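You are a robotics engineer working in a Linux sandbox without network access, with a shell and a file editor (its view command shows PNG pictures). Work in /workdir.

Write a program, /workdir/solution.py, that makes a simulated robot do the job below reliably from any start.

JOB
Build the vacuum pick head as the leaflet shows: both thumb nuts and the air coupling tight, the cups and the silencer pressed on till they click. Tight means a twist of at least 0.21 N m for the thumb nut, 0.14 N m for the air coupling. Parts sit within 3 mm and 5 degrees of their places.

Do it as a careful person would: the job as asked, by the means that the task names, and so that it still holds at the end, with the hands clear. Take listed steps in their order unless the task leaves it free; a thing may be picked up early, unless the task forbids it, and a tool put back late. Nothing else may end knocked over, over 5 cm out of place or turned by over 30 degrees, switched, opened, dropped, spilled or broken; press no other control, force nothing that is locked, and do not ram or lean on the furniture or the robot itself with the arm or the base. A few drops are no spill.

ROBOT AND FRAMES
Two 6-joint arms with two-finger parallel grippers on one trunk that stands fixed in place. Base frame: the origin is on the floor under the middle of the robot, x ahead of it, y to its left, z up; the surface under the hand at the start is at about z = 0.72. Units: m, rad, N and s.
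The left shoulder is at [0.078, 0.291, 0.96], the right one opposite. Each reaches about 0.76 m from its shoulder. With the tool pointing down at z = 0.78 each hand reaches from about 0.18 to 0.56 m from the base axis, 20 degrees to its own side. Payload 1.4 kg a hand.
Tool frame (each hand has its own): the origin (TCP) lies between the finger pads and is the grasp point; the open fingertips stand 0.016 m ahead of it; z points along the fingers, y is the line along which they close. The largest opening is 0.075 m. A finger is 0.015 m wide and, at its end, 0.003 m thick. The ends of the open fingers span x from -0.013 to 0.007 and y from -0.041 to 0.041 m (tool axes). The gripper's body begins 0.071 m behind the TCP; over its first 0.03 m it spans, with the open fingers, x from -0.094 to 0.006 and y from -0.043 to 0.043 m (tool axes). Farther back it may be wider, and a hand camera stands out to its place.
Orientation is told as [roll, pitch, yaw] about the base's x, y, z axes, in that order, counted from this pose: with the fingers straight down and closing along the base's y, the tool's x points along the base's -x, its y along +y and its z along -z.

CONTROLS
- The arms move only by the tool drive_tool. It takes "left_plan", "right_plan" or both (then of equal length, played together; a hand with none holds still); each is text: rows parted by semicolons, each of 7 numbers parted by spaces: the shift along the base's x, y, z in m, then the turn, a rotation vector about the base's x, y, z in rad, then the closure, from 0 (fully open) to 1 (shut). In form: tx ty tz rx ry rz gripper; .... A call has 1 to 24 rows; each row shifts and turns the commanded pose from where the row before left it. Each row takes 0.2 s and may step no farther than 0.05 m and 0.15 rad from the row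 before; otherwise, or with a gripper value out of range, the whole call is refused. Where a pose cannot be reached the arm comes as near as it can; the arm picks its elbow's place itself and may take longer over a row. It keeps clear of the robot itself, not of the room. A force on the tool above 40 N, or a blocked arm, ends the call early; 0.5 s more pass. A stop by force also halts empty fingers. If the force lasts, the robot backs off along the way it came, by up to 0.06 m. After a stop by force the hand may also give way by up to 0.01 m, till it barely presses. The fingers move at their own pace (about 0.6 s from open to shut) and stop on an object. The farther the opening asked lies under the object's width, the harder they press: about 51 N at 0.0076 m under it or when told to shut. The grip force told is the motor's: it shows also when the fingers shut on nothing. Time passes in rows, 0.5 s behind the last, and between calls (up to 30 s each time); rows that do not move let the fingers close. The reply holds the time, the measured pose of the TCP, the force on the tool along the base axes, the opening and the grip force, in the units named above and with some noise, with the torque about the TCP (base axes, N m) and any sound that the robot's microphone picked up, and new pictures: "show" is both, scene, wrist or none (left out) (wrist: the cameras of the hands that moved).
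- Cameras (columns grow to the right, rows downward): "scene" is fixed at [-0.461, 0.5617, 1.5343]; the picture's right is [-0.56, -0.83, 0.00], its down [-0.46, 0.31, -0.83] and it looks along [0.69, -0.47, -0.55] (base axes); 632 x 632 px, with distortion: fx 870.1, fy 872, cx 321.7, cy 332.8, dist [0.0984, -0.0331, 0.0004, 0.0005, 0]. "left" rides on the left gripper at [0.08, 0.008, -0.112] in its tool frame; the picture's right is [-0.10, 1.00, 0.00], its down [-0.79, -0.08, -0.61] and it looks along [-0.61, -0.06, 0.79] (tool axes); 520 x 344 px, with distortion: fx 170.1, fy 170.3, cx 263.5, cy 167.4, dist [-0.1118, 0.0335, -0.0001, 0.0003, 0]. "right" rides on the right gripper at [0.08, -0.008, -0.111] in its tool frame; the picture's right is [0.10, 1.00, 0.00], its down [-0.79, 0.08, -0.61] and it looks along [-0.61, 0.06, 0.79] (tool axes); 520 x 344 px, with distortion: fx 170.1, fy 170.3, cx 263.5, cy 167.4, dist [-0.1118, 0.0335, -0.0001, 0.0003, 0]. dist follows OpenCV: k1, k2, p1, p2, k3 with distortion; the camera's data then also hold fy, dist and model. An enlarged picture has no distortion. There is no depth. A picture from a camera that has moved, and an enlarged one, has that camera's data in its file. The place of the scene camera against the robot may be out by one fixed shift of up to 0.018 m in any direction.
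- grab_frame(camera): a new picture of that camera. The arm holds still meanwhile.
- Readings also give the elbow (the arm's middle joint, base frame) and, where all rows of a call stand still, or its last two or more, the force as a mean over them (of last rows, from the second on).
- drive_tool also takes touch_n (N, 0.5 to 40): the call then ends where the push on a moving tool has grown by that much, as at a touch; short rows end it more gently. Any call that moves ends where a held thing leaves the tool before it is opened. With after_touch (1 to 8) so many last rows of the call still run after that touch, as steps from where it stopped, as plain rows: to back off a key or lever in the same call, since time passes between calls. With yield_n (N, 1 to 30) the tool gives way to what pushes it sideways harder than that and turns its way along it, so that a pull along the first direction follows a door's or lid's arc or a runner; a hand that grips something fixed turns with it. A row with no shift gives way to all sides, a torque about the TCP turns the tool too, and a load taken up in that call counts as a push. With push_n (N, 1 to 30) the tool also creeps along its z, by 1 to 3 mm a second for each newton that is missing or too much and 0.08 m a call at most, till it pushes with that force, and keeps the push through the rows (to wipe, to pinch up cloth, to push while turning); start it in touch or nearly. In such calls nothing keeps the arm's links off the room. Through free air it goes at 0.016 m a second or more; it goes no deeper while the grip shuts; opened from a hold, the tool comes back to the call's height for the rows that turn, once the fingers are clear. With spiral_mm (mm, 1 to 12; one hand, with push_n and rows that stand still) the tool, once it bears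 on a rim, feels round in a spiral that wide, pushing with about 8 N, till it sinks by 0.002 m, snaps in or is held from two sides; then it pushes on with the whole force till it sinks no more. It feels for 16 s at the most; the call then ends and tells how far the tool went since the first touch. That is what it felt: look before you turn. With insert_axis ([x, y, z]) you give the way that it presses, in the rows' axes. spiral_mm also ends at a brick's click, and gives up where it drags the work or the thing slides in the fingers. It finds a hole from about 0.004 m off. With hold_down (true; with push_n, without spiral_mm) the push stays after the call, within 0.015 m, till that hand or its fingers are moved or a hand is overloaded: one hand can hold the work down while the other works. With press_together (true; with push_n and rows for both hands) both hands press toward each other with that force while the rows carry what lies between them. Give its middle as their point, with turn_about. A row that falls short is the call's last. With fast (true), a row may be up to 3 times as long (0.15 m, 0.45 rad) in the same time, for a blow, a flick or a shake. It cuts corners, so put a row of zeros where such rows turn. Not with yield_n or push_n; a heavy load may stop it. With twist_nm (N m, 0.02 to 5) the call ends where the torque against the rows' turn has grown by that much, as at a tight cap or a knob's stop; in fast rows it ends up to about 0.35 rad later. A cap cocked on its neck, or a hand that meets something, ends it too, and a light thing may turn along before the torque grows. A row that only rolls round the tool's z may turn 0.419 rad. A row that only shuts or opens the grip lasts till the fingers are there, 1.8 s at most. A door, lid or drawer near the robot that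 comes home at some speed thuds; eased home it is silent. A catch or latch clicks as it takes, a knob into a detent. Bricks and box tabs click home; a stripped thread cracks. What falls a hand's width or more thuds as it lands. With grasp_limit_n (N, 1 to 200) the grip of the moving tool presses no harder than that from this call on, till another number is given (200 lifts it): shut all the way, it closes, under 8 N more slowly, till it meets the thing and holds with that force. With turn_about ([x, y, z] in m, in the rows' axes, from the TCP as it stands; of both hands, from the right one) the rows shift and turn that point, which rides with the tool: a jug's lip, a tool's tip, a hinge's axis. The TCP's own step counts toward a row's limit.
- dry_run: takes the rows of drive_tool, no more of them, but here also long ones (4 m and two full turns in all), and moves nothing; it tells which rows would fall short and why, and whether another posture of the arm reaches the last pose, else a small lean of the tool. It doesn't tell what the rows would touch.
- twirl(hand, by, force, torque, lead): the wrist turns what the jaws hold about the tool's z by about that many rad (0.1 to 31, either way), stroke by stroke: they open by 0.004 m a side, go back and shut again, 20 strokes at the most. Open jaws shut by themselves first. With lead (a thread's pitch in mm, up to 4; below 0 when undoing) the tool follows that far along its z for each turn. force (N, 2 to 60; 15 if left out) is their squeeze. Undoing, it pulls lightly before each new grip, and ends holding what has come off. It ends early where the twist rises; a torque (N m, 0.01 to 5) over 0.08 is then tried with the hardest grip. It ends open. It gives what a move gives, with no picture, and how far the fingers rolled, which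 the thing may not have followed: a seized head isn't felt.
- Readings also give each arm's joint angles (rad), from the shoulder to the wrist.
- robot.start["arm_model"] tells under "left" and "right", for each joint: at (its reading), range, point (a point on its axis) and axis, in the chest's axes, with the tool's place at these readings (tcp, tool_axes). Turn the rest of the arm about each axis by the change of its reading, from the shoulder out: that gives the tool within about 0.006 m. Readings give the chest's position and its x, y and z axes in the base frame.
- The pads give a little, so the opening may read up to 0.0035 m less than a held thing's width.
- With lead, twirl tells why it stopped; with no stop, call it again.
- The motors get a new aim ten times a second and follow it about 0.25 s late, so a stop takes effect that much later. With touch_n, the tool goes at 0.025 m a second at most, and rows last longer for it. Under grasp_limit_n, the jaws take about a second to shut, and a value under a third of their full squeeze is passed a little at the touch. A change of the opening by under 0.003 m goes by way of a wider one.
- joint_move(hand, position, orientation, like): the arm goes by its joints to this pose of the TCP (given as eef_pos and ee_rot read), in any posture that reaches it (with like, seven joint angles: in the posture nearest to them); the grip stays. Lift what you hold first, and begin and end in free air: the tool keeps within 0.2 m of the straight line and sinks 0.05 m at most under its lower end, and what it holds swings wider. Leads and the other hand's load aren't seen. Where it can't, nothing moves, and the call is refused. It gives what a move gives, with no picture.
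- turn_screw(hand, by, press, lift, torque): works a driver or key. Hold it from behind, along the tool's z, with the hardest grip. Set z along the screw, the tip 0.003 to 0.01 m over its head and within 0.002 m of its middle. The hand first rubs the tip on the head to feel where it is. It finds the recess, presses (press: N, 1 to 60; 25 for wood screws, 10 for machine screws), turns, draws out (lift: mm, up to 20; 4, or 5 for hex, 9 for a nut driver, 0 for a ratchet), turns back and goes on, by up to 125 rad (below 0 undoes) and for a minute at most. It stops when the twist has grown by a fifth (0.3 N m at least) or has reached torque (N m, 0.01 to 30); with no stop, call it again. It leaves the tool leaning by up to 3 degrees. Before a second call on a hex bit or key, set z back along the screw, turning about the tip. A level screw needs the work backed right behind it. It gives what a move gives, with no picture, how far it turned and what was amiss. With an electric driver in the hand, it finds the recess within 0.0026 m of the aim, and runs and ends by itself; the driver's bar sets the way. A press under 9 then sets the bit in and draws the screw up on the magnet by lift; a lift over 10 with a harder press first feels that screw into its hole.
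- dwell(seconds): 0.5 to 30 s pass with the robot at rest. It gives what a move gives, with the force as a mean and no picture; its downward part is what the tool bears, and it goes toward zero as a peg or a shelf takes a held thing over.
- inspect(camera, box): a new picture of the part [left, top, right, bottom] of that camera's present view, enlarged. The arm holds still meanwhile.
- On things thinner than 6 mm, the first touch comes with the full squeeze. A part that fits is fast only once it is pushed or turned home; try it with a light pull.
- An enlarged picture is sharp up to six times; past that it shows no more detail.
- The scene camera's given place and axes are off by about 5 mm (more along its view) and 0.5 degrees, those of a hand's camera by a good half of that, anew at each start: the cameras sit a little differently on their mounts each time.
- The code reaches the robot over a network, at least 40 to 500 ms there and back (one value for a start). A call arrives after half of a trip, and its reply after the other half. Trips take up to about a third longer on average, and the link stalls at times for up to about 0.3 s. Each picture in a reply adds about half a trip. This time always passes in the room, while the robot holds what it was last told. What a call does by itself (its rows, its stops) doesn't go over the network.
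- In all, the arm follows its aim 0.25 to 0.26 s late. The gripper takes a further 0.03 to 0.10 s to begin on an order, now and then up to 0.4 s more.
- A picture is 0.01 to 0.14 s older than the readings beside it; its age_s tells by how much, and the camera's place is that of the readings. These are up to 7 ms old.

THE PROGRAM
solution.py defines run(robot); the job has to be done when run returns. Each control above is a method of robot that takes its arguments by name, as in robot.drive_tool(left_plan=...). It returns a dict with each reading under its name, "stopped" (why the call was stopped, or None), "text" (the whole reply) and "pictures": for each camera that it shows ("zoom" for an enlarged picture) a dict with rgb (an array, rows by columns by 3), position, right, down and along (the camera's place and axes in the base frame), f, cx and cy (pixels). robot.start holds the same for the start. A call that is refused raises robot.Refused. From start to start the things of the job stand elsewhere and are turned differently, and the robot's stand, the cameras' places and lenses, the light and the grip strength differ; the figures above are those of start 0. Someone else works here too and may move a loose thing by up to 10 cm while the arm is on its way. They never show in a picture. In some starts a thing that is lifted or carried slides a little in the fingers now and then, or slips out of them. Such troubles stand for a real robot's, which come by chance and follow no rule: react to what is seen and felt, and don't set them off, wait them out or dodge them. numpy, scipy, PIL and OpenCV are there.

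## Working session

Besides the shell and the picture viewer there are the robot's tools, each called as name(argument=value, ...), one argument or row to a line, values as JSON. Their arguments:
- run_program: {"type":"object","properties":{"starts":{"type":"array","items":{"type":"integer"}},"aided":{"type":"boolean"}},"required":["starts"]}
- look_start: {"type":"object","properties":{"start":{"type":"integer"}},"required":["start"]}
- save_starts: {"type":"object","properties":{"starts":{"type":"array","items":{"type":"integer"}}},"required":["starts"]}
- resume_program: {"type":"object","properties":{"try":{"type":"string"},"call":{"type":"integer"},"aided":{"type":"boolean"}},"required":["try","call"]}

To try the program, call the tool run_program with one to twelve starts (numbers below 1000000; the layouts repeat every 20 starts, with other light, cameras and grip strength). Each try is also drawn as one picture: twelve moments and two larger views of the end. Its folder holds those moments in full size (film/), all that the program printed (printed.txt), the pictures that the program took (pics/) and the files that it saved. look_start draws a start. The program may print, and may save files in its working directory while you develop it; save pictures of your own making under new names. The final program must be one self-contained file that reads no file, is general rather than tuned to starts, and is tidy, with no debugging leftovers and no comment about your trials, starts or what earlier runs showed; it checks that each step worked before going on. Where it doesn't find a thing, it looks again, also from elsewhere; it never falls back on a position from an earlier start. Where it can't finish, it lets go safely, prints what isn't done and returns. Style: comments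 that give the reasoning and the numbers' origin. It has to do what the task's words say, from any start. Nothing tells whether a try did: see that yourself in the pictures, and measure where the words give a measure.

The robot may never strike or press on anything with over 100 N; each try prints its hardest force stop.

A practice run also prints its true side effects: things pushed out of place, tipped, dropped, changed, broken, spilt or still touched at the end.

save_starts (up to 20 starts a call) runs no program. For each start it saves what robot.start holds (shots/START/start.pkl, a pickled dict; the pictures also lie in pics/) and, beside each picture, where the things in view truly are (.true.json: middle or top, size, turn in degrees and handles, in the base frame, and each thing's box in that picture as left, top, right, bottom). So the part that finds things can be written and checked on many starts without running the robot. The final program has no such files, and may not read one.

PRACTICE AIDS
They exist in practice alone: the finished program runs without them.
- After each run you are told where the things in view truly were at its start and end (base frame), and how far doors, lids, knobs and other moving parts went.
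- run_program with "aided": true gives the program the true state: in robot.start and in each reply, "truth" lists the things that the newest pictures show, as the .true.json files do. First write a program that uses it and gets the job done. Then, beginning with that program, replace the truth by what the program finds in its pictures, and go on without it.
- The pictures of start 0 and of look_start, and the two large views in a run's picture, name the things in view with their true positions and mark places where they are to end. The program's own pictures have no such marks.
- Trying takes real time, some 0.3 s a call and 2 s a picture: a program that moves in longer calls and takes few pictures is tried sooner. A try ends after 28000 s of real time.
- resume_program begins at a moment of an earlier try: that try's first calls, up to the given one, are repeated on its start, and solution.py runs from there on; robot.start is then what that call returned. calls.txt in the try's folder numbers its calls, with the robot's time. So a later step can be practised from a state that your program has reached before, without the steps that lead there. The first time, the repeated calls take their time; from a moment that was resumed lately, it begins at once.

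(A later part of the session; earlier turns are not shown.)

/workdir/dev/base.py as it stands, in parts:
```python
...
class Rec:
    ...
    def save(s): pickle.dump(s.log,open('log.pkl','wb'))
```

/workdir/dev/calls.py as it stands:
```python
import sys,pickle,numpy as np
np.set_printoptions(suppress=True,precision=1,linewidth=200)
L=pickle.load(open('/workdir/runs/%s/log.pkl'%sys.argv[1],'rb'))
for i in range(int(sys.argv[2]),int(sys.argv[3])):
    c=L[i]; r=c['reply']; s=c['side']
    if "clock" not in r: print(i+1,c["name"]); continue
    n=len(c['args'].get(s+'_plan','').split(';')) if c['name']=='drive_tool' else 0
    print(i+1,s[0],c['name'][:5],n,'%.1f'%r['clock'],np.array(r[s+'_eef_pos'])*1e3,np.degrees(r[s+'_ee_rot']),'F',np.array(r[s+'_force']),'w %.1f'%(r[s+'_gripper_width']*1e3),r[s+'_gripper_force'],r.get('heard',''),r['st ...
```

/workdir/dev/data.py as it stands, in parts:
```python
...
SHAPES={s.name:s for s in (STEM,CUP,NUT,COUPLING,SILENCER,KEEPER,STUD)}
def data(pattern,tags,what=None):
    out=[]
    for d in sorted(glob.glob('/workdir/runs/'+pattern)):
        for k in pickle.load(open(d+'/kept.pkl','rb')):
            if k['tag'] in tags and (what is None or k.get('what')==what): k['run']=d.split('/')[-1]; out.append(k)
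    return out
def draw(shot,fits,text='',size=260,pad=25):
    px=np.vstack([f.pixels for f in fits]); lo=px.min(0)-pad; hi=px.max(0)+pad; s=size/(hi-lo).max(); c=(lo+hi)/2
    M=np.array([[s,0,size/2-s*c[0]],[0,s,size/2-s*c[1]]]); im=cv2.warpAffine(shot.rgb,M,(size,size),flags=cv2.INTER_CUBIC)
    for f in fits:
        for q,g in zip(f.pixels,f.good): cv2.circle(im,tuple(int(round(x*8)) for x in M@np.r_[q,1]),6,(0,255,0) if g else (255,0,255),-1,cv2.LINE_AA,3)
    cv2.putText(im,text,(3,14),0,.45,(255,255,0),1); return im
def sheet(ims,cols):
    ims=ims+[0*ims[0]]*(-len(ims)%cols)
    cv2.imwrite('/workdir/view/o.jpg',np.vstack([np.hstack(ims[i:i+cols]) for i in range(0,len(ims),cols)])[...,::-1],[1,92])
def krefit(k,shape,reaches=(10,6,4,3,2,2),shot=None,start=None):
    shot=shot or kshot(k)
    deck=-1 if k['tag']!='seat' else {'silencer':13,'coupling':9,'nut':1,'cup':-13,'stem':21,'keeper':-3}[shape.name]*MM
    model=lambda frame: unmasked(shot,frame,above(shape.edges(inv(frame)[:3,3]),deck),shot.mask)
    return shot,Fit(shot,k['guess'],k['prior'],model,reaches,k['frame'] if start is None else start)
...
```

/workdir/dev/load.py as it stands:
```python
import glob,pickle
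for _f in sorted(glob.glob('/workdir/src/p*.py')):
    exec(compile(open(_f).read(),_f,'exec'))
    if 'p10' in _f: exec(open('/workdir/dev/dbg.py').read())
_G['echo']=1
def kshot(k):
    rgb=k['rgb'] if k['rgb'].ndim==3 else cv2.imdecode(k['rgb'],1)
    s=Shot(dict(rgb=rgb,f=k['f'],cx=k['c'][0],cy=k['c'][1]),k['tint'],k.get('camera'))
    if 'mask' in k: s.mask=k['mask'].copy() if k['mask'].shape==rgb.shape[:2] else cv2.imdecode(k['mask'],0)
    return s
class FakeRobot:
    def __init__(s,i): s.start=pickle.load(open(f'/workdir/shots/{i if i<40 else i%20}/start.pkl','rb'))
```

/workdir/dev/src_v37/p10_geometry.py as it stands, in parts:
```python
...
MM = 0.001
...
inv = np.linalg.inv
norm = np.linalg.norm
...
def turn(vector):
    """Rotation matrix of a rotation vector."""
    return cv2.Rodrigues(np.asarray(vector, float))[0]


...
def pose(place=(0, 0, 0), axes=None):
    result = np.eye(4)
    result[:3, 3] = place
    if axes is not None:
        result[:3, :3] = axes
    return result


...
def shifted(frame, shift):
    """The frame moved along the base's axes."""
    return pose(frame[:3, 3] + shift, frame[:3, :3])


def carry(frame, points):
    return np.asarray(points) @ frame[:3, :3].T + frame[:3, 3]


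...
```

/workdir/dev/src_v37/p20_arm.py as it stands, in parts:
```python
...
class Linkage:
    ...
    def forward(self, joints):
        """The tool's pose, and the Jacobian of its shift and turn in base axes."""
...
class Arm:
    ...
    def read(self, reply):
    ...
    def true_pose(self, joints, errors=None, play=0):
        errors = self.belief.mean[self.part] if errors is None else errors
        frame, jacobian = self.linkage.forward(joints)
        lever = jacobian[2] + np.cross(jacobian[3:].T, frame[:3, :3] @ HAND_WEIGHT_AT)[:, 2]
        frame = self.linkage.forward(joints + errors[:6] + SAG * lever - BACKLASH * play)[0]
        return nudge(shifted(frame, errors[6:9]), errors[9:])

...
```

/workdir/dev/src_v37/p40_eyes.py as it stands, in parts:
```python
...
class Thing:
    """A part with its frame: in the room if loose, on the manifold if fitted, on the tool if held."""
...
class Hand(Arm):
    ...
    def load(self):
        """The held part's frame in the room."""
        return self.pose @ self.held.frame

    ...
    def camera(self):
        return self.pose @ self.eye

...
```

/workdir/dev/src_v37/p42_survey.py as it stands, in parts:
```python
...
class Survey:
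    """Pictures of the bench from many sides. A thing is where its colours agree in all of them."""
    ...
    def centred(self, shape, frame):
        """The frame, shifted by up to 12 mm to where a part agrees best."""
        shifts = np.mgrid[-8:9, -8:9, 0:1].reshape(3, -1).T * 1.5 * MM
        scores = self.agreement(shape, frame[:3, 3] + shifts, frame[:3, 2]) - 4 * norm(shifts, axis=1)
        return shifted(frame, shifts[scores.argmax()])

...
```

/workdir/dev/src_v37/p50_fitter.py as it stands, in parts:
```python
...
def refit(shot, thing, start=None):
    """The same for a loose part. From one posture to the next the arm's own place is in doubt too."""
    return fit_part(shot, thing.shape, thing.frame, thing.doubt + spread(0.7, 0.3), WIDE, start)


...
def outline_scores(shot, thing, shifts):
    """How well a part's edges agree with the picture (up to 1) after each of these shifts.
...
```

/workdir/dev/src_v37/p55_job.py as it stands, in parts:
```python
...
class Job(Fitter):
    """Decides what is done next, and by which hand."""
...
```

```bash
cd /workdir; grep -n "TROUBLE\|plan\|lying\|set down\|stock\|REPLY\|clutter" runs/037_start26/trace.txt | grep -v "snap\|twist" | cut -c1-240 | head -90
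```

```text
15:[96 131s] lying 115/0.81 stem 0.71 [0.445 0.194 0.737] [ 0.9  0.3 -0.1] ['stem'] PIC
16:[96 131s] lying 113/0.77 stem 0.71 [0.445 0.194 0.737] [ 0.9  0.3 -0.1] ['stem'] PIC
17:[96 131s] lying 111/0.74 stem 0.71 [0.445 0.194 0.737] [ 0.9  0.3 -0.1] ['stem'] PIC
18:[96 131s] stock stem:6 keeper:1 nut:2 cup:6 coupling:1 silencer:1 least 0.56 lying [('stem', array([0.45, 0.19, 0.74]), array([ 0.95,  0.3 , -0.12]))]
19:[96 131s] plan the stem at -80 mm along the manifold left 1.72 [0.354 0.242 0.768] [0. 0. 1.] -11.35 lean 32.00 14.00 36.00 roll 0.00
31:[125 188s] plan the stem at -48 mm along the manifold left 1.76 [0.338 0.196 0.768] [0. 0. 1.] -30.88 lean 32.00 14.00 36.00 roll 0.00
43:[155 223s] plan the stem at -16 mm along the manifold left 1.54 [0.402 0.228 0.768] [0. 0. 1.] -12.02 lean 24.00 14.00 36.00 roll 0.00
55:[184 256s] plan the stem at +16 mm along the manifold left 1.64 [0.45  0.212 0.768] [0. 0. 1.] -12.84 lean 24.00 14.00 36.00 roll 0.00
67:[211 286s] plan the stem at +48 mm along the manifold left 1.36 [0.436 0.162 0.768] [0. 0. 1.] -20.30 lean 16.00 14.00 36.00 roll 0.00
79:[239 318s] plan the stem at +80 mm along the manifold left 24.12 [0.445 0.194 0.737] [ 0.9  0.3 -0.1] 17.36 lean 0.00 8.00 9.00 roll -28.00
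84:[258 347s] set down [-0.1  1.2 -0.5  0.1  0.3 -0. ]
85:[261 350s] plan the stem at +80 mm along the manifold left 11.80 [0.338 0.327 0.729] [-0.2  1.   0. ] -75.91 lean 46.00 14.00 36.00 roll 0.00
88:[274 373s] lying 159/0.95 stem 0.89 [0.34  0.331 0.726] [-0.3  1.  -0.1] ['stem'] PIC
89:[274 373s] lying 152/0.98 stem 0.89 [0.34  0.331 0.726] [-0.3  1.  -0.1] ['stem'] PIC
90:[274 373s] lying 143/0.98 stem 0.89 [0.34  0.331 0.726] [-0.3  1.  -0.1] ['stem'] PIC
91:[274 373s] plan the stem at +80 mm along the manifold left 11.79 [0.34  0.331 0.726] [-0.3  1.  -0.1] -73.70 lean 46.00 14.00 36.00 roll 0.00
95:[287 418s] REPLY left stopped in row 21 (left hand): the arm was blocked (forearm on something outside); the commanded pose is now the measured one the left forearm leant on something, up to 12 N | stops so far: 1 | stopped in row 21 (le
96:[287 418s] TROUBLE the left hand was stopped: stopped in row 21 (left hand): the arm was blocked (forearm on something outside); the commanded pose is now the measured one
97:[288 419s] REPLY left None stops so far: 1
98:[289 420s] REPLY left None stops so far: 1
99:[290 424s] REPLY left None stops so far: 1
100:[291 425s] REPLY left None stops so far: 1
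102:[294 431s] REPLY left None the left forearm leant on something, up to 8 N | stops so far: 1
103:[295 432s] REPLY left None stops so far: 1
105:[297 433s] REPLY left None the left forearm leant on something, up to 12 N | stops so far: 1
106:[298 435s] REPLY left None the left forearm leant on something, up to 16 N | stops so far: 1
107:[299 436s] REPLY left None the left forearm leant on something, up to 20 N | stops so far: 1
108:[300 438s] REPLY left None the left forearm leant on something, up to 13 N | stops so far: 1
109:[300 438s] set down [35.6 -6.   0.6 -2.  -8.7  0.5]
110:[301 439s] REPLY left None stops so far: 1
111:[302 440s] REPLY left None stops so far: 1
112:[303 442s] REPLY left None stops so far: 1
113:[303 442s] plan the stem at +80 mm along the manifold left 1.15 [0.371 0.335 0.756] [0. 0. 1.] 6.46 lean 0.00 14.00 36.00 roll 0.00
114:[304 446s] REPLY left None stops so far: 1
115:[305 447s] REPLY left None stops so far: 1
118:[307 452s] REPLY left None stops so far: 1
119:[308 453s] REPLY left None stops so far: 1
120:[310 456s] REPLY left None stops so far: 1
121:[311 457s] REPLY left None stops so far: 1
122:[313 460s] REPLY left None stops so far: 1
123:[314 461s] REPLY left None stops so far: 1
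124:[315 461s] lying 88/0.58 stem 0.55 [0.35  0.349 0.728] [ 1.  -0.3  0.1] ['stem'] PIC
125:[315 461s] lying 93/0.68 stem 0.55 [0.35  0.349 0.728] [ 1.  -0.3  0.1] ['stem'] PIC
126:[315 461s] lying 96/0.59 stem 0.55 [0.35  0.349 0.728] [ 1.  -0.3  0.1] ['stem'] PIC
127:[315 461s] TROUBLE no stem is found within reach
128:[316 484s] REPLY left None stops so far: 1
129:[317 486s] REPLY left None stops so far: 1
130:[318 490s] REPLY left None stops so far: 1
131:[319 491s] REPLY left None stops so far: 1
133:[322 494s] REPLY left None stops so far: 1
134:[323 495s] REPLY left None stops so far: 1
137:[325 499s] REPLY left None stops so far: 1
138:[326 500s] REPLY left None stops so far: 1
139:[328 503s] REPLY left None stops so far: 1
140:[329 504s] REPLY left None stops so far: 1
141:[331 506s] REPLY left None stops so far: 1
142:[332 507s] REPLY left None stops so far: 1
143:[334 510s] REPLY left None stops so far: 1
144:[335 511s] REPLY left None stops so far: 1
145:[337 514s] REPLY left None stops so far: 1
146:[338 515s] REPLY left None stops so far: 1
147:[340 518s] REPLY left None stops so far: 1
148:[341 519s] REPLY left None stops so far: 1
149:[343 523s] REPLY left None stops so far: 1
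150:[344 525s] REPLY right None stops so far: 1
151:[345 526s] REPLY right None stops so far: 1
152:[347 529s] REPLY right None stops so far: 1
153:[348 530s] REPLY right None stops so far: 1
154:[350 532s] REPLY right None stops so far: 1
155:[351 533s] REPLY right None stops so far: 1
156:[353 536s] REPLY right None stops so far: 1
157:[354 537s] REPLY right None stops so far: 1
158:[356 540s] REPLY right None stops so far: 1
159:[357 540s] REPLY right None stops so far: 1
160:[359 544s] REPLY right None stops so far: 1
161:[360 545s] REPLY right None stops so far: 1
163:[362 558s] REPLY right None stops so far: 1
164:[363 562s] REPLY left None stops so far: 1
165:[364 563s] REPLY left None stops so far: 1
166:[366 566s] REPLY left None stops so far: 1
167:[367 567s] REPLY left None stops so far: 1
168:[369 570s] REPLY left None stops so far: 1
169:[370 571s] REPLY left None stops so far: 1
170:[371 571s] lying 103/0.84 coupling 0.54 [0.555 0.196 0.726] [-1. -0.  0.] ['coupling'] PIC
171:[371 571s] lying 56/0.41 coupling 0.54 [0.555 0.196 0.726] [-1. -0.  0.] ['coupling'] PIC
172:[371 571s] lying 48/0.34 coupling 0.54 [0.555 0.196 0.726] [-1. -0.  0.] ['coupling'] PIC
173:[372 606s] REPLY left None stops so far: 1
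174:[373 606s] REPLY left None stops so far: 1
175:[375 610s] REPLY left None stops so far: 1
176:[376 611s] REPLY left None stops so far: 1
```

View /workdir/runs/037_start26/film.png

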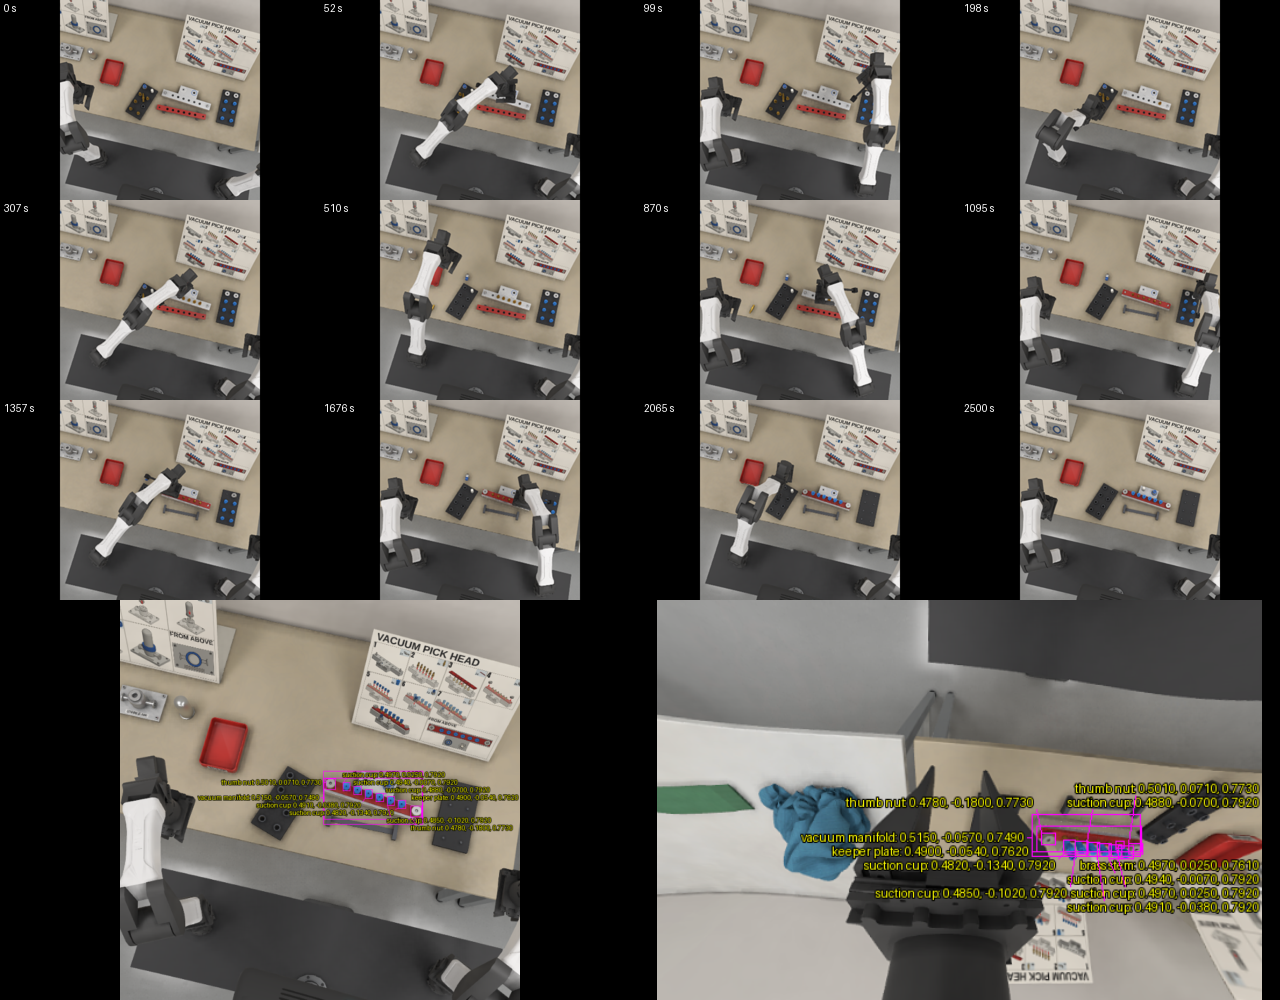

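```bash
cd /workdir && grep -v "None stops so far: 1$" runs/037_start26/trace.txt | sed -n '79,400p' | grep -v "man \|stroke\|   end\|tighten\|pressed\|twist\|snap" | cut -c1-200 | head -120; python3 dev/calls.py 037_start26 283 302
```

```text
[239 318s] plan the stem at +80 mm along the manifold left 24.12 [0.445 0.194 0.737] [ 0.9  0.3 -0.1] 17.36 lean 0.00 8.00 9.00 roll -28.00
[242 325s] part 105/0.78 stem [-0.9 -2.4  1.1  0.5  1.   0.5] PIC
[246 329s] grip [ 1.1  0.1 -0.7]
[251 334s] load 33/0.70 stem [-0.1  0.5  0.1  3.2 -0.6  0. ] PIC
[254 343s] load 40/0.87 stem [-0.037  0.047  0.073  0.154  0.148  0.   ] 
[258 347s] set down [-0.1  1.2 -0.5  0.1  0.3 -0. ]
[261 350s] plan the stem at +80 mm along the manifold left 11.80 [0.338 0.327 0.729] [-0.2  1.   0. ] -75.91 lean 46.00 14.00 36.00 roll 0.00
[265 360s] part 78/0.64 stem [ 2.1  2.9 -1.4 -4.3 -1.1  1.8] PIC
[265 360s]    upended 0.55
[274 373s] lying 159/0.95 stem 0.89 [0.34  0.331 0.726] [-0.3  1.  -0.1] ['stem'] PIC
[274 373s] lying 152/0.98 stem 0.89 [0.34  0.331 0.726] [-0.3  1.  -0.1] ['stem'] PIC
[274 373s] lying 143/0.98 stem 0.89 [0.34  0.331 0.726] [-0.3  1.  -0.1] ['stem'] PIC
[274 373s] plan the stem at +80 mm along the manifold left 11.79 [0.34  0.331 0.726] [-0.3  1.  -0.1] -73.70 lean 46.00 14.00 36.00 roll 0.00
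[278 404s] part 94/0.76 stem [-0.634 -0.343  0.686 -0.369  0.211 -0.099] PIC
[281 407s] grip [-0.89  -0.091  0.598]
[286 412s] load 37/0.82 stem [ 0.01   0.073 -0.088 -0.04   0.283 -0.   ] 
[287 418s] REPLY left stopped in row 21 (left hand): the arm was blocked (forearm on something outside); the commanded pose is now the measured one the left forearm leant on something, up to 12 N | st
[287 418s] TROUBLE the left hand was stopped: stopped in row 21 (left hand): the arm was blocked (forearm on something outside); the commanded pose is now the measured one
[294 431s] REPLY left None the left forearm leant on something, up to 8 N | stops so far: 1
[296 432s] load 35/0.78 stem [-0.091  0.046 -0.011  0.132  0.07   0.   ] 
[297 433s] REPLY left None the left forearm leant on something, up to 12 N | stops so far: 1
[298 435s] REPLY left None the left forearm leant on something, up to 16 N | stops so far: 1
[299 436s] REPLY left None the left forearm leant on something, up to 20 N | stops so far: 1
[300 438s] REPLY left None the left forearm leant on something, up to 13 N | stops so far: 1
[300 438s] set down [35.6 -6.   0.6 -2.  -8.7  0.5]
[303 442s] plan the stem at +80 mm along the manifold left 1.15 [0.371 0.335 0.756] [0. 0. 1.] 6.46 lean 0.00 14.00 36.00 roll 0.00
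[306 447s] part 6/0.05 stem [-8.9 10.1 -0.1 -0.1 -0.1  0. ] PIC
[306 447s]    upended 0.07
[315 461s] lying 88/0.58 stem 0.55 [0.35  0.349 0.728] [ 1.  -0.3  0.1] ['stem'] PIC
[315 461s] lying 93/0.68 stem 0.55 [0.35  0.349 0.728] [ 1.  -0.3  0.1] ['stem'] PIC
[315 461s] lying 96/0.59 stem 0.55 [0.35  0.349 0.728] [ 1.  -0.3  0.1] ['stem'] PIC
[315 461s] TROUBLE no stem is found within reach
[324 495s] seat 8/0.08 stem [ 0.  -0.  11.1  0.2  0.1 -0. ] PIC
[361 545s] keeper [0.64, 0.73]
[371 571s] lying 103/0.84 coupling 0.54 [0.555 0.196 0.726] [-1. -0.  0.] ['coupling'] PIC
[371 571s] lying 56/0.41 coupling 0.54 [0.555 0.196 0.726] [-1. -0.  0.] ['coupling'] PIC
[371 571s] lying 48/0.34 coupling 0.54 [0.555 0.196 0.726] [-1. -0.  0.] ['coupling'] PIC
[380 615s] lying 145/0.94 stem 0.86 [0.323 0.356 0.725] [-1.   0.3 -0.1] ['stem', 'coupling'] PIC
[380 615s] lying 161/0.95 stem 0.86 [0.323 0.356 0.725] [-1.   0.3 -0.1] ['stem', 'coupling'] PIC
[380 615s] lying 140/0.93 stem 0.86 [0.323 0.356 0.725] [-1.   0.3 -0.1] ['stem', 'coupling'] PIC
[380 615s] clutter 0.28 [0.494 0.112 0.73 ]
[390 662s] lying 39/0.39 coupling 0.27 [0.493 0.132 0.742] [ 0.333 -0.527 -0.782] ['coupling'] PIC
[390 662s] lying 34/0.34 coupling 0.27 [0.493 0.132 0.742] [ 0.333 -0.527 -0.782] ['coupling'] PIC
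[390 662s] lying 22/0.22 coupling 0.27 [0.493 0.132 0.742] [ 0.333 -0.527 -0.782] ['coupling'] PIC
[390 662s] clutter 0.26 [0.468 0.112 0.73 ]
[399 702s] lying 24/0.28 coupling 0.22 [0.49  0.128 0.735] [-0.069 -0.725 -0.685] ['coupling'] PIC
[399 702s] lying 19/0.21 coupling 0.22 [0.49  0.128 0.735] [-0.069 -0.725 -0.685] ['coupling'] PIC
[399 702s] lying 23/0.32 coupling 0.22 [0.49  0.128 0.735] [-0.069 -0.725 -0.685] ['coupling'] PIC
[399 702s] clutter 0.25 [ 0.488 -0.026  0.764]
[409 748s] lying 37/0.35 coupling 0.27 [ 0.481 -0.017  0.766] [ 0.   1.  -0.2] ['coupling'] PIC
[409 748s] lying 37/0.35 coupling 0.27 [ 0.481 -0.017  0.766] [ 0.   1.  -0.2] ['coupling'] PIC
[409 748s] lying 32/0.26 coupling 0.27 [ 0.481 -0.017  0.766] [ 0.   1.  -0.2] ['coupling'] PIC
[409 748s] clutter 0.21 [ 0.484 -0.058  0.764]
[418 792s] lying 35/0.32 coupling 0.27 [ 0.465 -0.048  0.773] [-0.9 -0.1 -0.4] ['coupling'] PIC
[418 792s] lying 34/0.27 coupling 0.27 [ 0.465 -0.048  0.773] [-0.9 -0.1 -0.4] ['coupling'] PIC
[418 792s] lying 41/0.34 coupling 0.27 [ 0.465 -0.048  0.773] [-0.9 -0.1 -0.4] ['coupling'] PIC
[418 792s] clutter 0.21 [ 0.472 -0.122  0.764]
[427 835s] lying 49/0.43 coupling 0.35 [ 0.472 -0.111  0.788] [-0.2 -0.3  0.9] ['coupling'] PIC
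[427 835s] lying 43/0.46 coupling 0.35 [ 0.472 -0.111  0.788] [-0.2 -0.3  0.9] ['coupling'] PIC
[427 835s] lying 38/0.29 coupling 0.35 [ 0.472 -0.111  0.788] [-0.2 -0.3  0.9] ['coupling'] PIC
[427 835s] clutter 0.20 [ 0.476 -0.084  0.764]
[436 878s] lying 38/0.31 coupling 0.27 [ 0.473 -0.08   0.792] [-0.3 -0.3  0.9] ['coupling'] PIC
[436 878s] lying 33/0.49 coupling 0.27 [ 0.473 -0.08   0.792] [-0.3 -0.3  0.9] ['coupling'] PIC
[436 878s] lying 30/0.23 coupling 0.27 [ 0.473 -0.08   0.792] [-0.3 -0.3  0.9] ['coupling'] PIC
[436 878s] stock stem:1 keeper:1 nut:2 cup:6 coupling:0 silencer:1 least 0.74 lying [('stem', array([0.32, 0.36, 0.72]), array([-0.95,  0.26, -0.14]))]
[436 878s] plan the stem at +80 mm along the manifold left 21.66 [0.323 0.356 0.725] [-1.   0.3 -0.1] -15.41 lean 0.00 14.00 36.00 roll 0.00
[440 914s] part 156/0.96 stem [ 1.1 -1.5  1.1 -0.  -0.2  0.2] PIC
[443 917s] grip [ 0.9 -0.7 -0.5]
[448 921s] load 54/0.92 stem [-3.6 -0.2 -2.4 -0.4  8.2 -0.1] 
[451 926s] load 56/0.93 stem [0.034 0.061 0.022 0.058 0.043 0.   ] 
[455 930s] set down [-0.6  0.2 -1.  -0.   0.1 -0.1]
[458 933s] plan the stem at +80 mm along the manifold left 11.38 [0.353 0.32  0.729] [-1.  -0.1  0. ] 3.75 lean 46.00 14.00 36.00 roll 0.00
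[461 940s] part 51/0.49 stem [ 1.3 -9.5 -1.3 -0.1  1.4 -3.2] PIC
[461 940s]    upended 0.38
[470 954s] lying 138/0.87 stem 0.85 [0.352 0.315 0.725] [-1.   0.1 -0.1] ['stem'] PIC
[470 954s] lying 154/0.92 stem 0.85 [0.352 0.315 0.725] [-1.   0.1 -0.1] ['stem'] PIC
[470 954s] lying 153/0.98 stem 0.85 [0.352 0.315 0.725] [-1.   0.1 -0.1] ['stem'] PIC
[470 954s] plan the stem at +80 mm along the manifold left 11.42 [0.352 0.315 0.725] [-1.   0.1 -0.1] -5.01 lean 46.00 14.00 36.00 roll 0.00
[473 989s] part 108/0.88 stem [ 0.8  0.7  2.2  0.1 -0.   0.7] PIC
[477 993s] grip [-0.775 -0.026  0.005]
[482 997s] load 69/0.92 stem [ 0.154  0.136  0.096  0.409 -0.029  0.   ] 
[485 1004s] load 59/0.81 stem [-0.046  0.061  0.016  0.037 -0.006 -0.   ] 
[489 1009s] set down [ 0.5  1.4  2.1 -0.2  0.7  0.2]
[492 1012s] plan the stem at +80 mm along the manifold left 1.11 [0.341 0.381 0.756] [0. 0. 1.] 16.25 lean 0.00 14.00 36.00 roll 0.00
[495 1018s] part 107/0.92 stem [-1.6  3.  -1.   0.8  0.4 -0. ] 
[495 1018s]    upended 0.39
[498 1022s] grip [ 0.059 -0.8   -0.484]
[503 1027s] load 59/0.94 stem [-0.1 -0.7 -0.2 -1.1  0.1  0. ] 
[506 1032s] load 56/0.88 stem [ 0.022  0.043 -0.061  0.044  0.013 -0.   ] 
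[515 1041s] in 0 (0.0 0.0 0.0|0.0) (-0.7 -0.4 4.8|0.0) (-1.8 0.2 -0.4|0.1) (-1.4 1.1 -20.7|-0.1)
[522 1048s] seat 63/0.81 stem [ 0.131  0.1   -0.729 -0.1    0.504  0.   ] 
[522 1048s] DONE the stem at +80 mm along the manifold -0.73 [[0.516, -0.057, 85.0]]
[522 1048s] plan the keeper at +0 mm along the manifold right 1.46 [ 0.406 -0.044  0.74 ] [0. 0. 1.] 90.00 lean 0.00 14.00 4.00 roll 0.00
[526 1059s] part 286/1.00 keeper [-0.5  3.1  1.3  0.2 -0.1  0.9] 
[529 1062s] grip [ 0.3 -1.4  0.3]
[534 1066s] load 197/1.00 keeper [ 0.818 -0.246  0.162 -0.15   0.068  0.035] 
[537 1070s] load 197/1.00 keeper [-0.05   0.053 -0.011 -0.053 -0.044  0.005] 
[542 1074s] in 0 (0.0 0.0 0.0|0.0) (-0.2 -0.3 -4.0|-0.1) (-0.4 -0.2 -7.2|-0.1)
[549 1082s] seat 168/0.99 keeper [ 0.042 -0.538 -0.42   0.559 -0.02  -0.09 ] 
[549 1082s] DONE the keeper at +0 mm along the manifold -0.42 [[0.516, -0.057, 85.0]]
[549 1082s] plan the nut at +126 mm along the manifold right 2.02 [ 0.568 -0.328  0.741] [0. 0. 1.] -3.18 lean 24.00 14.00 9.50 roll 0.00
[552 1089s] part 95/0.91 nut [-2.7  3.3 -1.  -0.2  0.4  0. ] 
[552 1089s]    upended 0.45
[556 1093s] grip [-0.6  1.2  0.8]
[559 1096s] REPLY right stopped in row 2 (right hand): the held thing left the tool; the commanded pose is now the measured one stops so far: 1 | stopped in row 2 (right hand): the held thing left the
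[559 1096s] TROUBLE the nut has slipped out of the right hand
[570 1115s] seat 14/0.13 nut [-0.1  0.  -1.4  0.1 -0.5  0. ] PIC
[617 1184s] lying 56/0.46 coupling 0.69 [0.558 0.203 0.727] [-1. -0.  0.] ['coupling'] PIC
[617 1184s] lying 102/0.74 coupling 0.69 [0.558 0.203 0.727] [-1. -0.  0.] ['coupling'] PIC
[617 1184s] lying 127/0.88 coupling 0.69 [0.558 0.203 0.727] [-1. -0.  0.] ['coupling'] PIC
[617 1184s] stock stem:0 keeper:0 nut:2 cup:6 coupling:1 silencer:1 least 0.78 lying [('coupling', array([0.56, 0.2 , 0.73]), array([-1.  , -0.04,  0.01]))]
[617 1184s] plan the nut at +126 mm along the manifold right 2.28 [ 0.57  -0.318  0.741] [0. 0. 1.] -52.04 lean 24.00 14.00 9.50 roll 0.00
[621 1222s] part 25/0.24 nut [-1.2 -3.1 -1.2 -0.   0.1  0. ] PIC
[621 1222s]    upended 0.35
[630 1238s] lying 94/0.90 nut 0.79 [ 0.569 -0.316  0.744] [0.021 0.457 0.889] ['nut'] PIC
[630 1238s] lying 97/0.93 nut 0.79 [ 0.569 -0.316  0.744] [0.021 0.457 0.889] ['nut'] PIC
[630 1238s] lying 94/0.90 nut 0.79 [ 0.569 -0.316  0.744] [0.021 0.457 0.889] ['nut'] PIC
[630 1238s] plan the nut at +126 mm along the manifold right 2.33 [ 0.57  -0.28   0.741] [0. 0. 1.] -57.72 lean 24.00 14.00 9.50 roll 0.00
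[633 1271s] part 100/0.96 nut [-2.1  5.4 -0.8 -0.4  0.2  0. ] 
[633 1271s]    upended 0.48
284 l drive 2 410.4 [350.3 335.3 797.7] [  3.8 -45.9 -78.2] F [ 3.1  2.5 -3.4] w 10.6 53.1  
285 l dwell 0 411.5 [350.4 335.4 797.6] [  3.9 -45.9 -78.2] F [ 0.6 -0.2 -1.3] w 10.6 52.5  
286 inspect
287 l drive 21 417.8 [360.7 326.2 781.9] [  1.1  48.5 -52.5] F [ 1.6 -1.6 -0.4] w 10.6 52.3  stopped in row 21 (left hand): the arm was blocked (forearm on something outside); the commanded pose is now the measured one
288 l drive 1 418.6 [360.6 325.9 781.9] [  1.1  48.5 -52.6] F [ 0.7 -0.1 -1.2] w 10.6 53.4  
289 l drive 4 420.0 [358.9 326.4 821.1] [  1.1  48.5 -52.6] F [-0.1 -1.5 -2.5] w 10.6 52.7  
290 l drive 15 423.8 [427.3 -17.3 961.3] [  1.  -19.8 -42.8] F [-4.   3.1 -2.6] w 10.6 52.9  
291 l dwell 0 424.8 [427.2 -17.5 961.6] [  1.1 -19.8 -42.9] F [-0.9  1.9 -1.8] w 10.6 53.1  
292 inspect
293 inspect
294 l drive 15 430.8 [360.2 326.8 782. ] [  0.3  48.9 -53.5] F [-7.2  1.2  4.3] w 10.6 52.8  
295 l dwell 0 431.8 [360.4 326.7 782.3] [  0.3  48.9 -53.4] F [-2.3 -0.1  1.6] w 10.6 53.2  
296 inspect
297 l drive 4 433.4 [360.5 326.7 781.9] [  0.1  49.2 -53.7] F [-2.1  0.1  6.2] w 10.6 53.3  
298 l drive 4 434.8 [361.2 326.7 781. ] [  0.   49.2 -53.6] F [-3.3  0.   8.8] w 10.6 53.3  
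299 l drive 4 436.2 [379.4 324.1 763.4] [  5.3  44.3 -49.4] F [ 0.6 -0.9  7.2] w 10.6 52.9  
300 l drive 7 438.1 [386.9 324.3 758.6] [  7.4  42.4 -47.7] F [1.8 0.3 0.5] w 10.6 53.0  
301 l drive 1 438.9 [387.  325.3 758.5] [  7.5  42.3 -47.6] F [-5.8  1.1  3.2] w 10.6 52.9  
302 l drive 2 440.1 [388.9 325.6 758.6] [  8.1  42.  -47.3] F [-2.   1.2  2.2] w 32.3 0.1  
```

```bash
cd /workdir && grep -v "None stops so far: 1$" runs/037_start26/trace.txt | awk -F'[][ ]' '$2>=633' | grep "plan\|TROUBLE\|lying\|part \|set down\|stock\|DONE" | cut -c1-200 | grep -v "cup" | head -60; python3 - <<'EOF'
exec(open('/workdir/dev/data.py').read())
L=pickle.load(open('runs/037_start26/log.pkl','rb'))
J=Job(FakeRobot(26)); h=J.hands[1]
def pts(lk,joints):
    frame=np.eye(4); out=[]
    for i,a in enumerate(joints-lk.zero):
        out.append(carry(frame,lk.points[i])); spin=turn(lk.axes[i]*a); frame=frame@pose(lk.points[i]-spin@lk.points[i],spin)
    return np.array(out),frame@lk.tool
np.set_printoptions(precision=3)
print(h.linkage.low,h.linkage.high)
for n in (286,293,298):
    l=L[n]; print(n,l['q'],l['cmd'],l['reply']['left_elbow']); P,f=pts(h.linkage,l['q']); print(P,f[:3,3])
EOF
ls runs/037_start26/film; cat runs/037_start26/calls.txt | sed -n '287,289p' | cut -c1-200
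```

```text
[633 1271s] part 100/0.96 nut [-2.1  5.4 -0.8 -0.4  0.2  0. ] 
[746 1553s] DONE the nut at +126 mm along the manifold 0.28 [[0.516, -0.056, 85.0]]
[746 1553s] plan the nut at -126 mm along the manifold right 12.36 [ 0.569 -0.316  0.744] [0.021 0.457 0.889] -92.65 lean 40.00 14.00 9.50 roll 0.00
[750 1564s] part 104/1.00 nut [ 1.1  2.  -0.6 -0.9  0.5 -0.1] PIC
[865 1855s] DONE the nut at -126 mm along the manifold 0.69 [[0.515, -0.056, 85.0]]
[1040 2056s] plan the coupling at -32 mm along the manifold left 11.65 [0.558 0.203 0.727] [-1. -0.  0.] 2.06 lean 40.00 14.00 34.00 roll 0.00
[1044 2066s] part 54/0.44 coupling [-0.7 -1.5  1.8  2.3 -0.1 -0.3] PIC
[1044 2066s] TROUBLE a coupling is not where it was
[1101 2149s] lying 99/0.65 coupling 0.79 [0.555 0.202 0.727] [-1. -0. -0.] ['coupling'] PIC
[1101 2149s] lying 95/0.70 coupling 0.79 [0.555 0.202 0.727] [-1. -0. -0.] ['coupling'] PIC
[1101 2149s] lying 131/0.92 coupling 0.79 [0.555 0.202 0.727] [-1. -0. -0.] ['coupling'] PIC
[1101 2149s] plan the coupling at -32 mm along the manifold left 11.65 [0.555 0.202 0.727] [-1. -0. -0.] 1.47 lean 40.00 14.00 34.00 roll 0.00
[1104 2176s] part 86/0.69 coupling [ 0.1 -0.3  3.4 -0.2  0.1  0.7] PIC
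[1120 2198s] set down [-1.1 -0.8  2.5 -0.7  0.2  0.3]
[1123 2201s] plan the coupling at -32 mm along the manifold right 1.77 [ 0.339 -0.001  0.754] [0. 0. 1.] 47.15 lean 0.00 14.00 34.00 roll 0.00
[1127 2213s] part 110/0.87 coupling [2.4 8.3 0.5 0.9 0.  0. ] 
[1236 2456s] DONE the coupling at -32 mm along the manifold -0.44 [[0.515, -0.057, 85.0]]
[1236 2456s] plan the silencer at +32 mm along the manifold left 2.01 [0.482 0.148 0.768] [0. 0. 1.] -20.00 lean 32.00 14.00 36.00 roll 0.00
[1240 2466s] part 92/0.66 silencer [-0.4 -0.9  0.8  0.2  0.2  0. ] PIC
[1264 2491s] DONE the silencer at +32 mm along the manifold 0.17 [[0.515, -0.057, 85.0]]
[-2.583 -1.536  0.035 -1.536  0.035 -2.059] [3.019 2.059 3.054 1.536 3.107 2.059]
286 [-0.43   0.41   2.221  0.645  0.776 -1.822] [-0.428  0.401  2.208  0.661  0.776 -1.822] [0.3111, 0.2376, 1.0752]
[[0.06  0.3   0.919]
 [0.078 0.308 0.96 ]
 [0.174 0.352 1.202]
 [0.33  0.424 1.018]
 [0.357 0.436 0.939]
 [0.329 0.395 0.92 ]] [0.35  0.335 0.798]
293 [ 0.718  0.737  0.886  1.173  1.579 -0.029] [ 0.719  0.746  0.868  1.168  1.577 -0.025] [0.3104, 0.237, 1.0747]
[[ 0.06   0.3    0.919]
 [ 0.075  0.287  0.96 ]
 [ 0.209  0.17   1.156]
 [ 0.395  0.007  1.203]
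 [ 0.442 -0.034  1.146]
 [ 0.423 -0.017  1.1  ]] [ 0.427 -0.018  0.962]
298 [ 0.243  1.135  1.364  1.372  2.075 -0.496] [ 0.238  1.211  1.38   1.303  2.076 -0.498] [0.3142, 0.2391, 1.0677]
[[0.06  0.3   0.919]
 [0.079 0.295 0.96 ]
 [0.312 0.237 1.072]
 [0.501 0.19  0.911]
 [0.482 0.195 0.83 ]
 [0.437 0.224 0.833]] [0.361 0.327 0.781]
00_0s.png
01_52s.png
02_99s.png
03_198s.png
04_307s.png
05_510s.png
06_870s.png
07_1095s.png
08_1357s.png
09_1676s.png
10_2065s.png
11_2500s.png
287 417.8 s drive_tool
288 418.6 s drive_tool
289 420.0 s drive_tool
```

```bash
cd /workdir && python3 - <<'EOF'
exec(open('/workdir/dev/data.py').read())
L=pickle.load(open('runs/037_start26/log.pkl','rb'))
J=Job(FakeRobot(26)); h=J.hands[1]
def pts(lk,joints):
    frame=np.eye(4); out=[];ax=[]
    for i,a in enumerate(joints-lk.zero):
        out.append(carry(frame,lk.points[i])); ax.append(frame[:3,:3]@lk.axes[i]); spin=turn(lk.axes[i]*a); frame=frame@pose(lk.points[i]-spin@lk.points[i],spin)
    return np.array(out),np.array(ax),frame@lk.tool
np.set_printoptions(precision=3)
for n in (0,298):
    l=L[n] if n else dict(q=h.joints); P,A,f=pts(h.linkage,l['q']); print(np.c_[P,A,carry(inv(f),P),A@f[:3,:3]])
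h.belief.mean[:]=L[298]['mean']; print(h.true_pose(L[298]['q']), h.linkage.forward(L[298]['q'])[0])
from PIL import Image
ims=[Image.open('runs/037_start26/film/'+f).convert('RGB') for f in ('03_198s.png','07_1095s.png','10_2065s.png')]
print(ims[0].size)
W=Image.new('RGB',(sum(i.width for i in ims),ims[0].height)); x=0
for i in ims: W.paste(i,(x,0)); x+=i.width
W.save('view/o.jpg',quality=92)
EOF
```

```text
[[ 0.06   0.3    0.919  0.     0.    -1.     0.214 -0.144  0.058 -0.014 -0.01   1.   ]
 [ 0.078  0.309  0.96  -0.476  0.88   0.     0.197 -0.134  0.017  0.475  0.88   0.015]
 [ 0.1    0.322  1.223 -0.476  0.88   0.     0.178 -0.119 -0.246  0.475  0.88   0.015]
 [ 0.322  0.442  1.215 -0.476  0.88   0.    -0.043  0.001 -0.24   0.475  0.88   0.015]
 [ 0.356  0.46   1.141  0.88   0.475 -0.008 -0.079  0.019 -0.166 -0.88   0.476 -0.   ]
 [ 0.321  0.442  1.105  0.014 -0.01   1.    -0.044 -0.    -0.131  0.    -0.    -1.   ]]
[[ 0.06   0.3    0.919  0.     0.    -1.     0.207 -0.258  0.029 -0.757 -0.     0.653]
 [ 0.079  0.295  0.96   0.241  0.971  0.     0.228 -0.246 -0.01   0.417  0.77   0.483]
 [ 0.312  0.237  1.072  0.241  0.971  0.     0.192 -0.093 -0.222  0.417  0.77   0.483]
 [ 0.501  0.19   0.911  0.241  0.971  0.    -0.027  0.031 -0.231  0.417  0.77   0.483]
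 [ 0.482  0.195  0.83   0.724 -0.18  -0.666 -0.079  0.019 -0.166 -0.88   0.476 -0.   ]
 [ 0.437  0.224  0.833  0.45  -0.609  0.653 -0.044 -0.    -0.131  0.    -0.    -1.   ]]
[[-0.398  0.786 -0.473  0.351]
 [ 0.498  0.618  0.608  0.331]
 [ 0.77   0.006 -0.638  0.784]
 [ 0.     0.     0.     1.   ]] [[-0.388  0.805 -0.45   0.361]
 [ 0.526  0.594  0.609  0.327]
 [ 0.757  0.    -0.653  0.781]
 [ 0.     0.     0.     1.   ]]
(640, 400)
```

View /workdir/view/o.jpg

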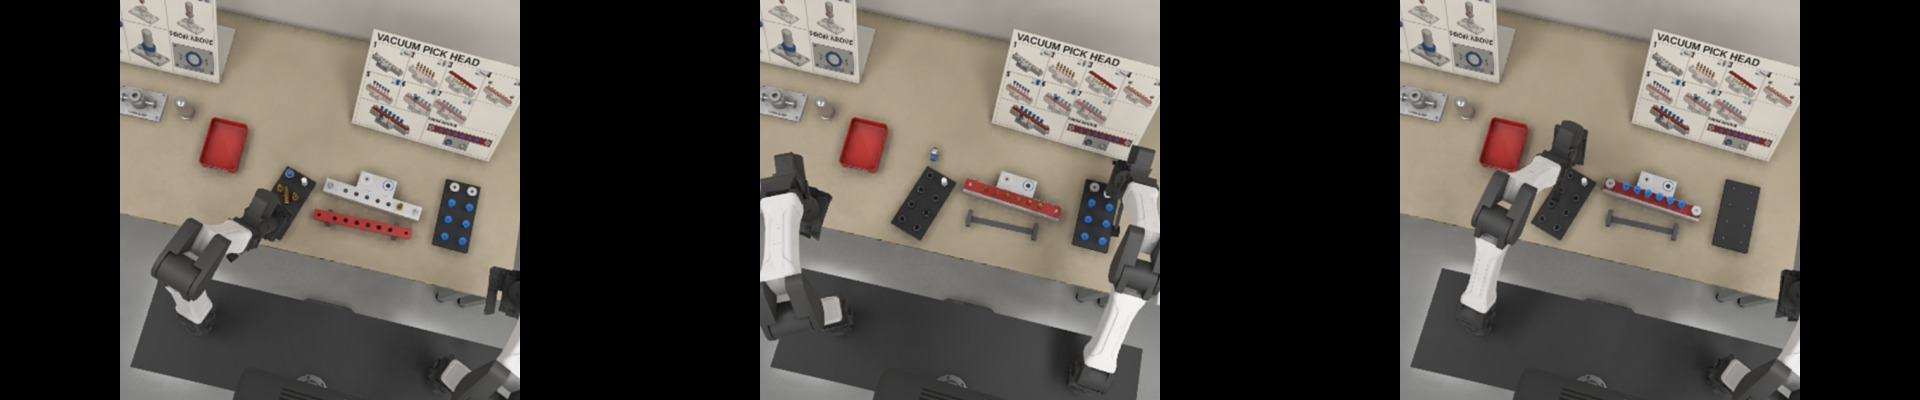

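```bash
cd /workdir && python3 - <<'EOF'
exec(open('/workdir/dev/data.py').read())
ims=[]
for k in data('037_start26',('lying','part')):
    if k['n'] in (265,371,461,617,1044,1101,1104,1240,621):
        s,f=krefit(k,SHAPES[k['what']],(2,))
        ims.append(draw(s,[f],'%d %s %.2f'%(k['n'],k['what'],k['share']),260))
sheet(ims,5)
EOF
```

```text
(no output)
```

View /workdir/view/o.jpg

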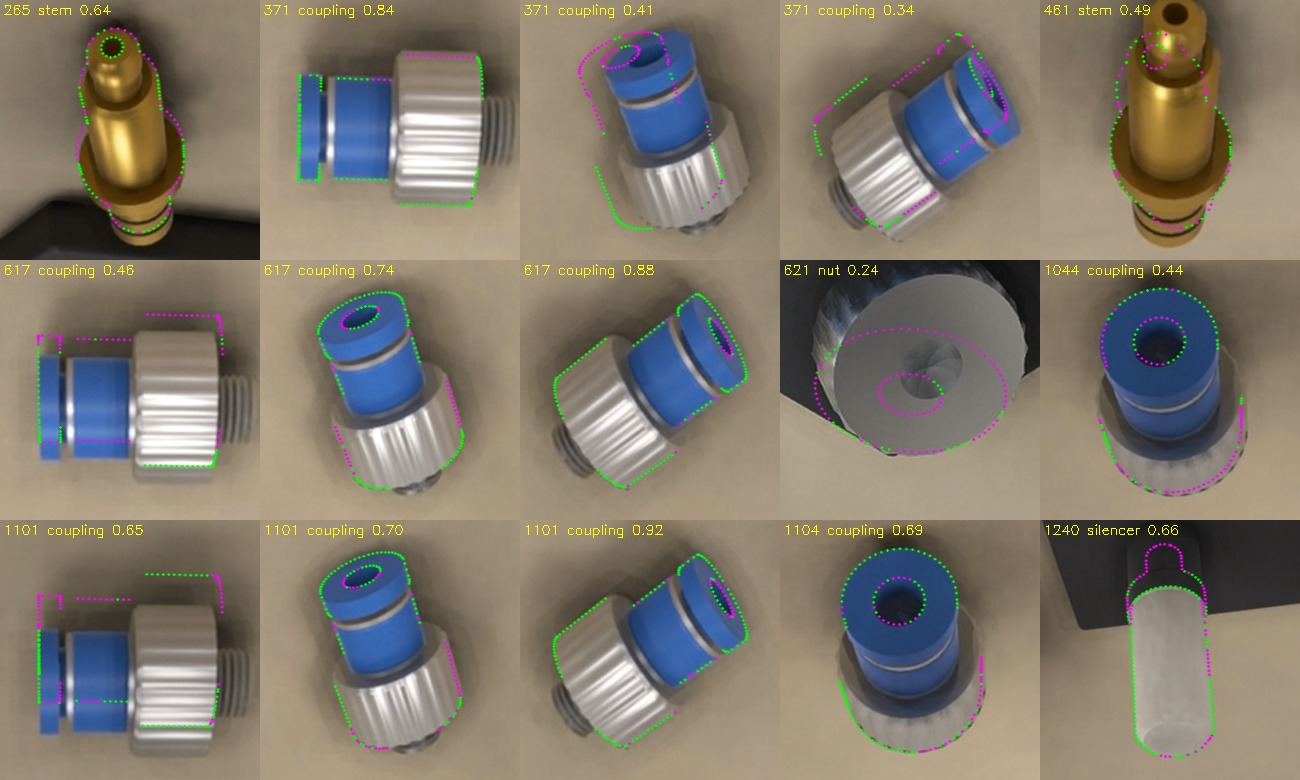

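```bash
cd /workdir && cat > dev/n15.py <<'EOF'
import sys,time
exec(open('/workdir/dev/data.py').read())
rng=np.random.default_rng(0)
D=[k for k in data('03[57]*',('part',)) if k['what']!='keeper'][int(sys.argv[1])::2]
def aligned(shot,thing,span=12):
    shifts=np.mgrid[-span:span+.1:1.2,-span:span+.1:1.2,0:1].reshape(3,-1).T*MM
    return shifted(thing.frame,shifts[(outline_scores(shot,thing,shifts)-4*norm(shifts,axis=1)).argmax()])
R=[]
for k in D:
    s=kshot(k); t=Thing(SHAPES[k['what']],s.camera@k['guess']); t.doubt=k['prior']
    if k['share']>.6:
        t=Thing(t.shape,shifted(s.camera@k['frame'],np.r_[rng.uniform(-.009,.009,2),0]))
    a=refit(s,t); b=refit(s,t,Survey([s]).centred(t.shape,t.frame)); c=refit(s,t,aligned(s,t))
    R.append((k['run'],k['n'],k['what'],k['share'],a.share,b.share,c.share,t.stands))
pickle.dump(R,open('/tmp/r%s.pkl'%sys.argv[1],'wb'))
EOF
export OMP_NUM_THREADS=1; python3 dev/n15.py 0 & python3 dev/n15.py 1; wait; python3 - <<'EOF'
import pickle,numpy as np
R=pickle.load(open('/tmp/r0.pkl','rb'))+pickle.load(open('/tmp/r1.pkl','rb'))
for w in ('stem','cup','nut','coupling','silencer'):
  for st in (True,False):
    A=np.array([r[3:7] for r in R if r[2]==w and r[3]>.6 and r[7]==st])
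    if len(A): print(w,st,len(A),'miss plain/colour/outline',((A[:,0:1]-A[:,1:])>.12).sum(0),'plain+col',((A[:,0]-A[:,[1,2]].max(1))>.12).sum(),'plain+out',((A[:,0]-A[:,[1,3]].max(1))>.12).sum(),'all',((A[:,0]-A[:,1:].max(1))>.12).sum())
for r in R:
    if r[3]<=.6: print(r[:3],np.round(r[3:7],2))
EOF
```

```text
stem True 89 miss plain/colour/outline [72 46 44] plain+col 46 plain+out 44 all 44
stem False 17 miss plain/colour/outline [12  4  1] plain+col 4 plain+out 1 all 1
cup True 77 miss plain/colour/outline [53  2  2] plain+col 2 plain+out 2 all 2
cup False 6 miss plain/colour/outline [4 1 0] plain+col 1 plain+out 0 all 0
nut True 40 miss plain/colour/outline [30  1  0] plain+col 1 plain+out 0 all 0
nut False 14 miss plain/colour/outline [11 13  9] plain+col 11 plain+out 9 all 9
coupling True 13 miss plain/colour/outline [10  0  0] plain+col 0 plain+out 0 all 0
coupling False 6 miss plain/colour/outline [4 0 0] plain+col 0 plain+out 0 all 0
silencer True 12 miss plain/colour/outline [7 0 1] plain+col 0 plain+out 0 all 0
silencer False 3 miss plain/colour/outline [3 0 0] plain+col 0 plain+out 0 all 0
('035_start28', 682, 'nut') [0.18 0.17 0.14 0.22]
('035_start28', 907, 'cup') [0.13 0.16 0.19 0.25]
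('035_start28', 1031, 'cup') [0.28 0.29 0.28 0.33]
('035_start28', 1092, 'cup') [0.29 0.25 0.26 0.34]
('035_start35', 320, 'stem') [0.57 0.65 0.9  0.62]
('035_start35', 598, 'nut') [0.42 0.38 0.4  0.55]
('035_start35', 828, 'nut') [0.14 0.01 0.15 0.09]
('035_start35', 860, 'nut') [0.27 0.2  0.27 0.22]
('035_start36', 793, 'nut') [0.21 0.18 0.07 0.08]
('035_start36', 1210, 'coupling') [0.18 0.18 0.15 0.38]
('035_start36', 1472, 'silencer') [0.47 0.66 0.45 0.45]
('035_start39', 1431, 'silencer') [0.48 0.46 0.46 0.46]
('037_start26', 306, 'stem') [0.05 0.03 0.09 0.09]
('037_start26', 461, 'stem') [0.49 0.2  0.56 0.54]
('037_start26', 621, 'nut') [0.24 0.2  0.2  0.22]
('035_start28', 411, 'nut') [0.5  0.24 0.52 0.47]
('035_start28', 444, 'nut') [0.31 0.09 0.34 0.94]
('035_start28', 479, 'nut') [0.49 0.51 0.39 0.56]
('035_start28', 898, 'cup') [0.32 0.29 0.38 0.32]
('035_start28', 965, 'cup') [0.25 0.34 0.25 0.31]
('035_start28', 1040, 'cup') [0.27 0.3  0.16 0.3 ]
('035_start36', 436, 'stem') [0.53 0.25 0.51 0.3 ]
('035_start36', 635, 'nut') [0.3  0.15 0.04 0.2 ]
('035_start36', 802, 'nut') [0.24 0.28 0.14 0.29]
('035_start36', 924, 'cup') [0.06 0.08 0.08 0.1 ]
('035_start36', 1061, 'cup') [0.31 0.23 0.26 0.31]
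('035_start39', 737, 'nut') [0.36 0.29 0.13 0.5 ]
('037_start26', 1044, 'coupling') [0.44 0.52 0.43 0.5 ]
```

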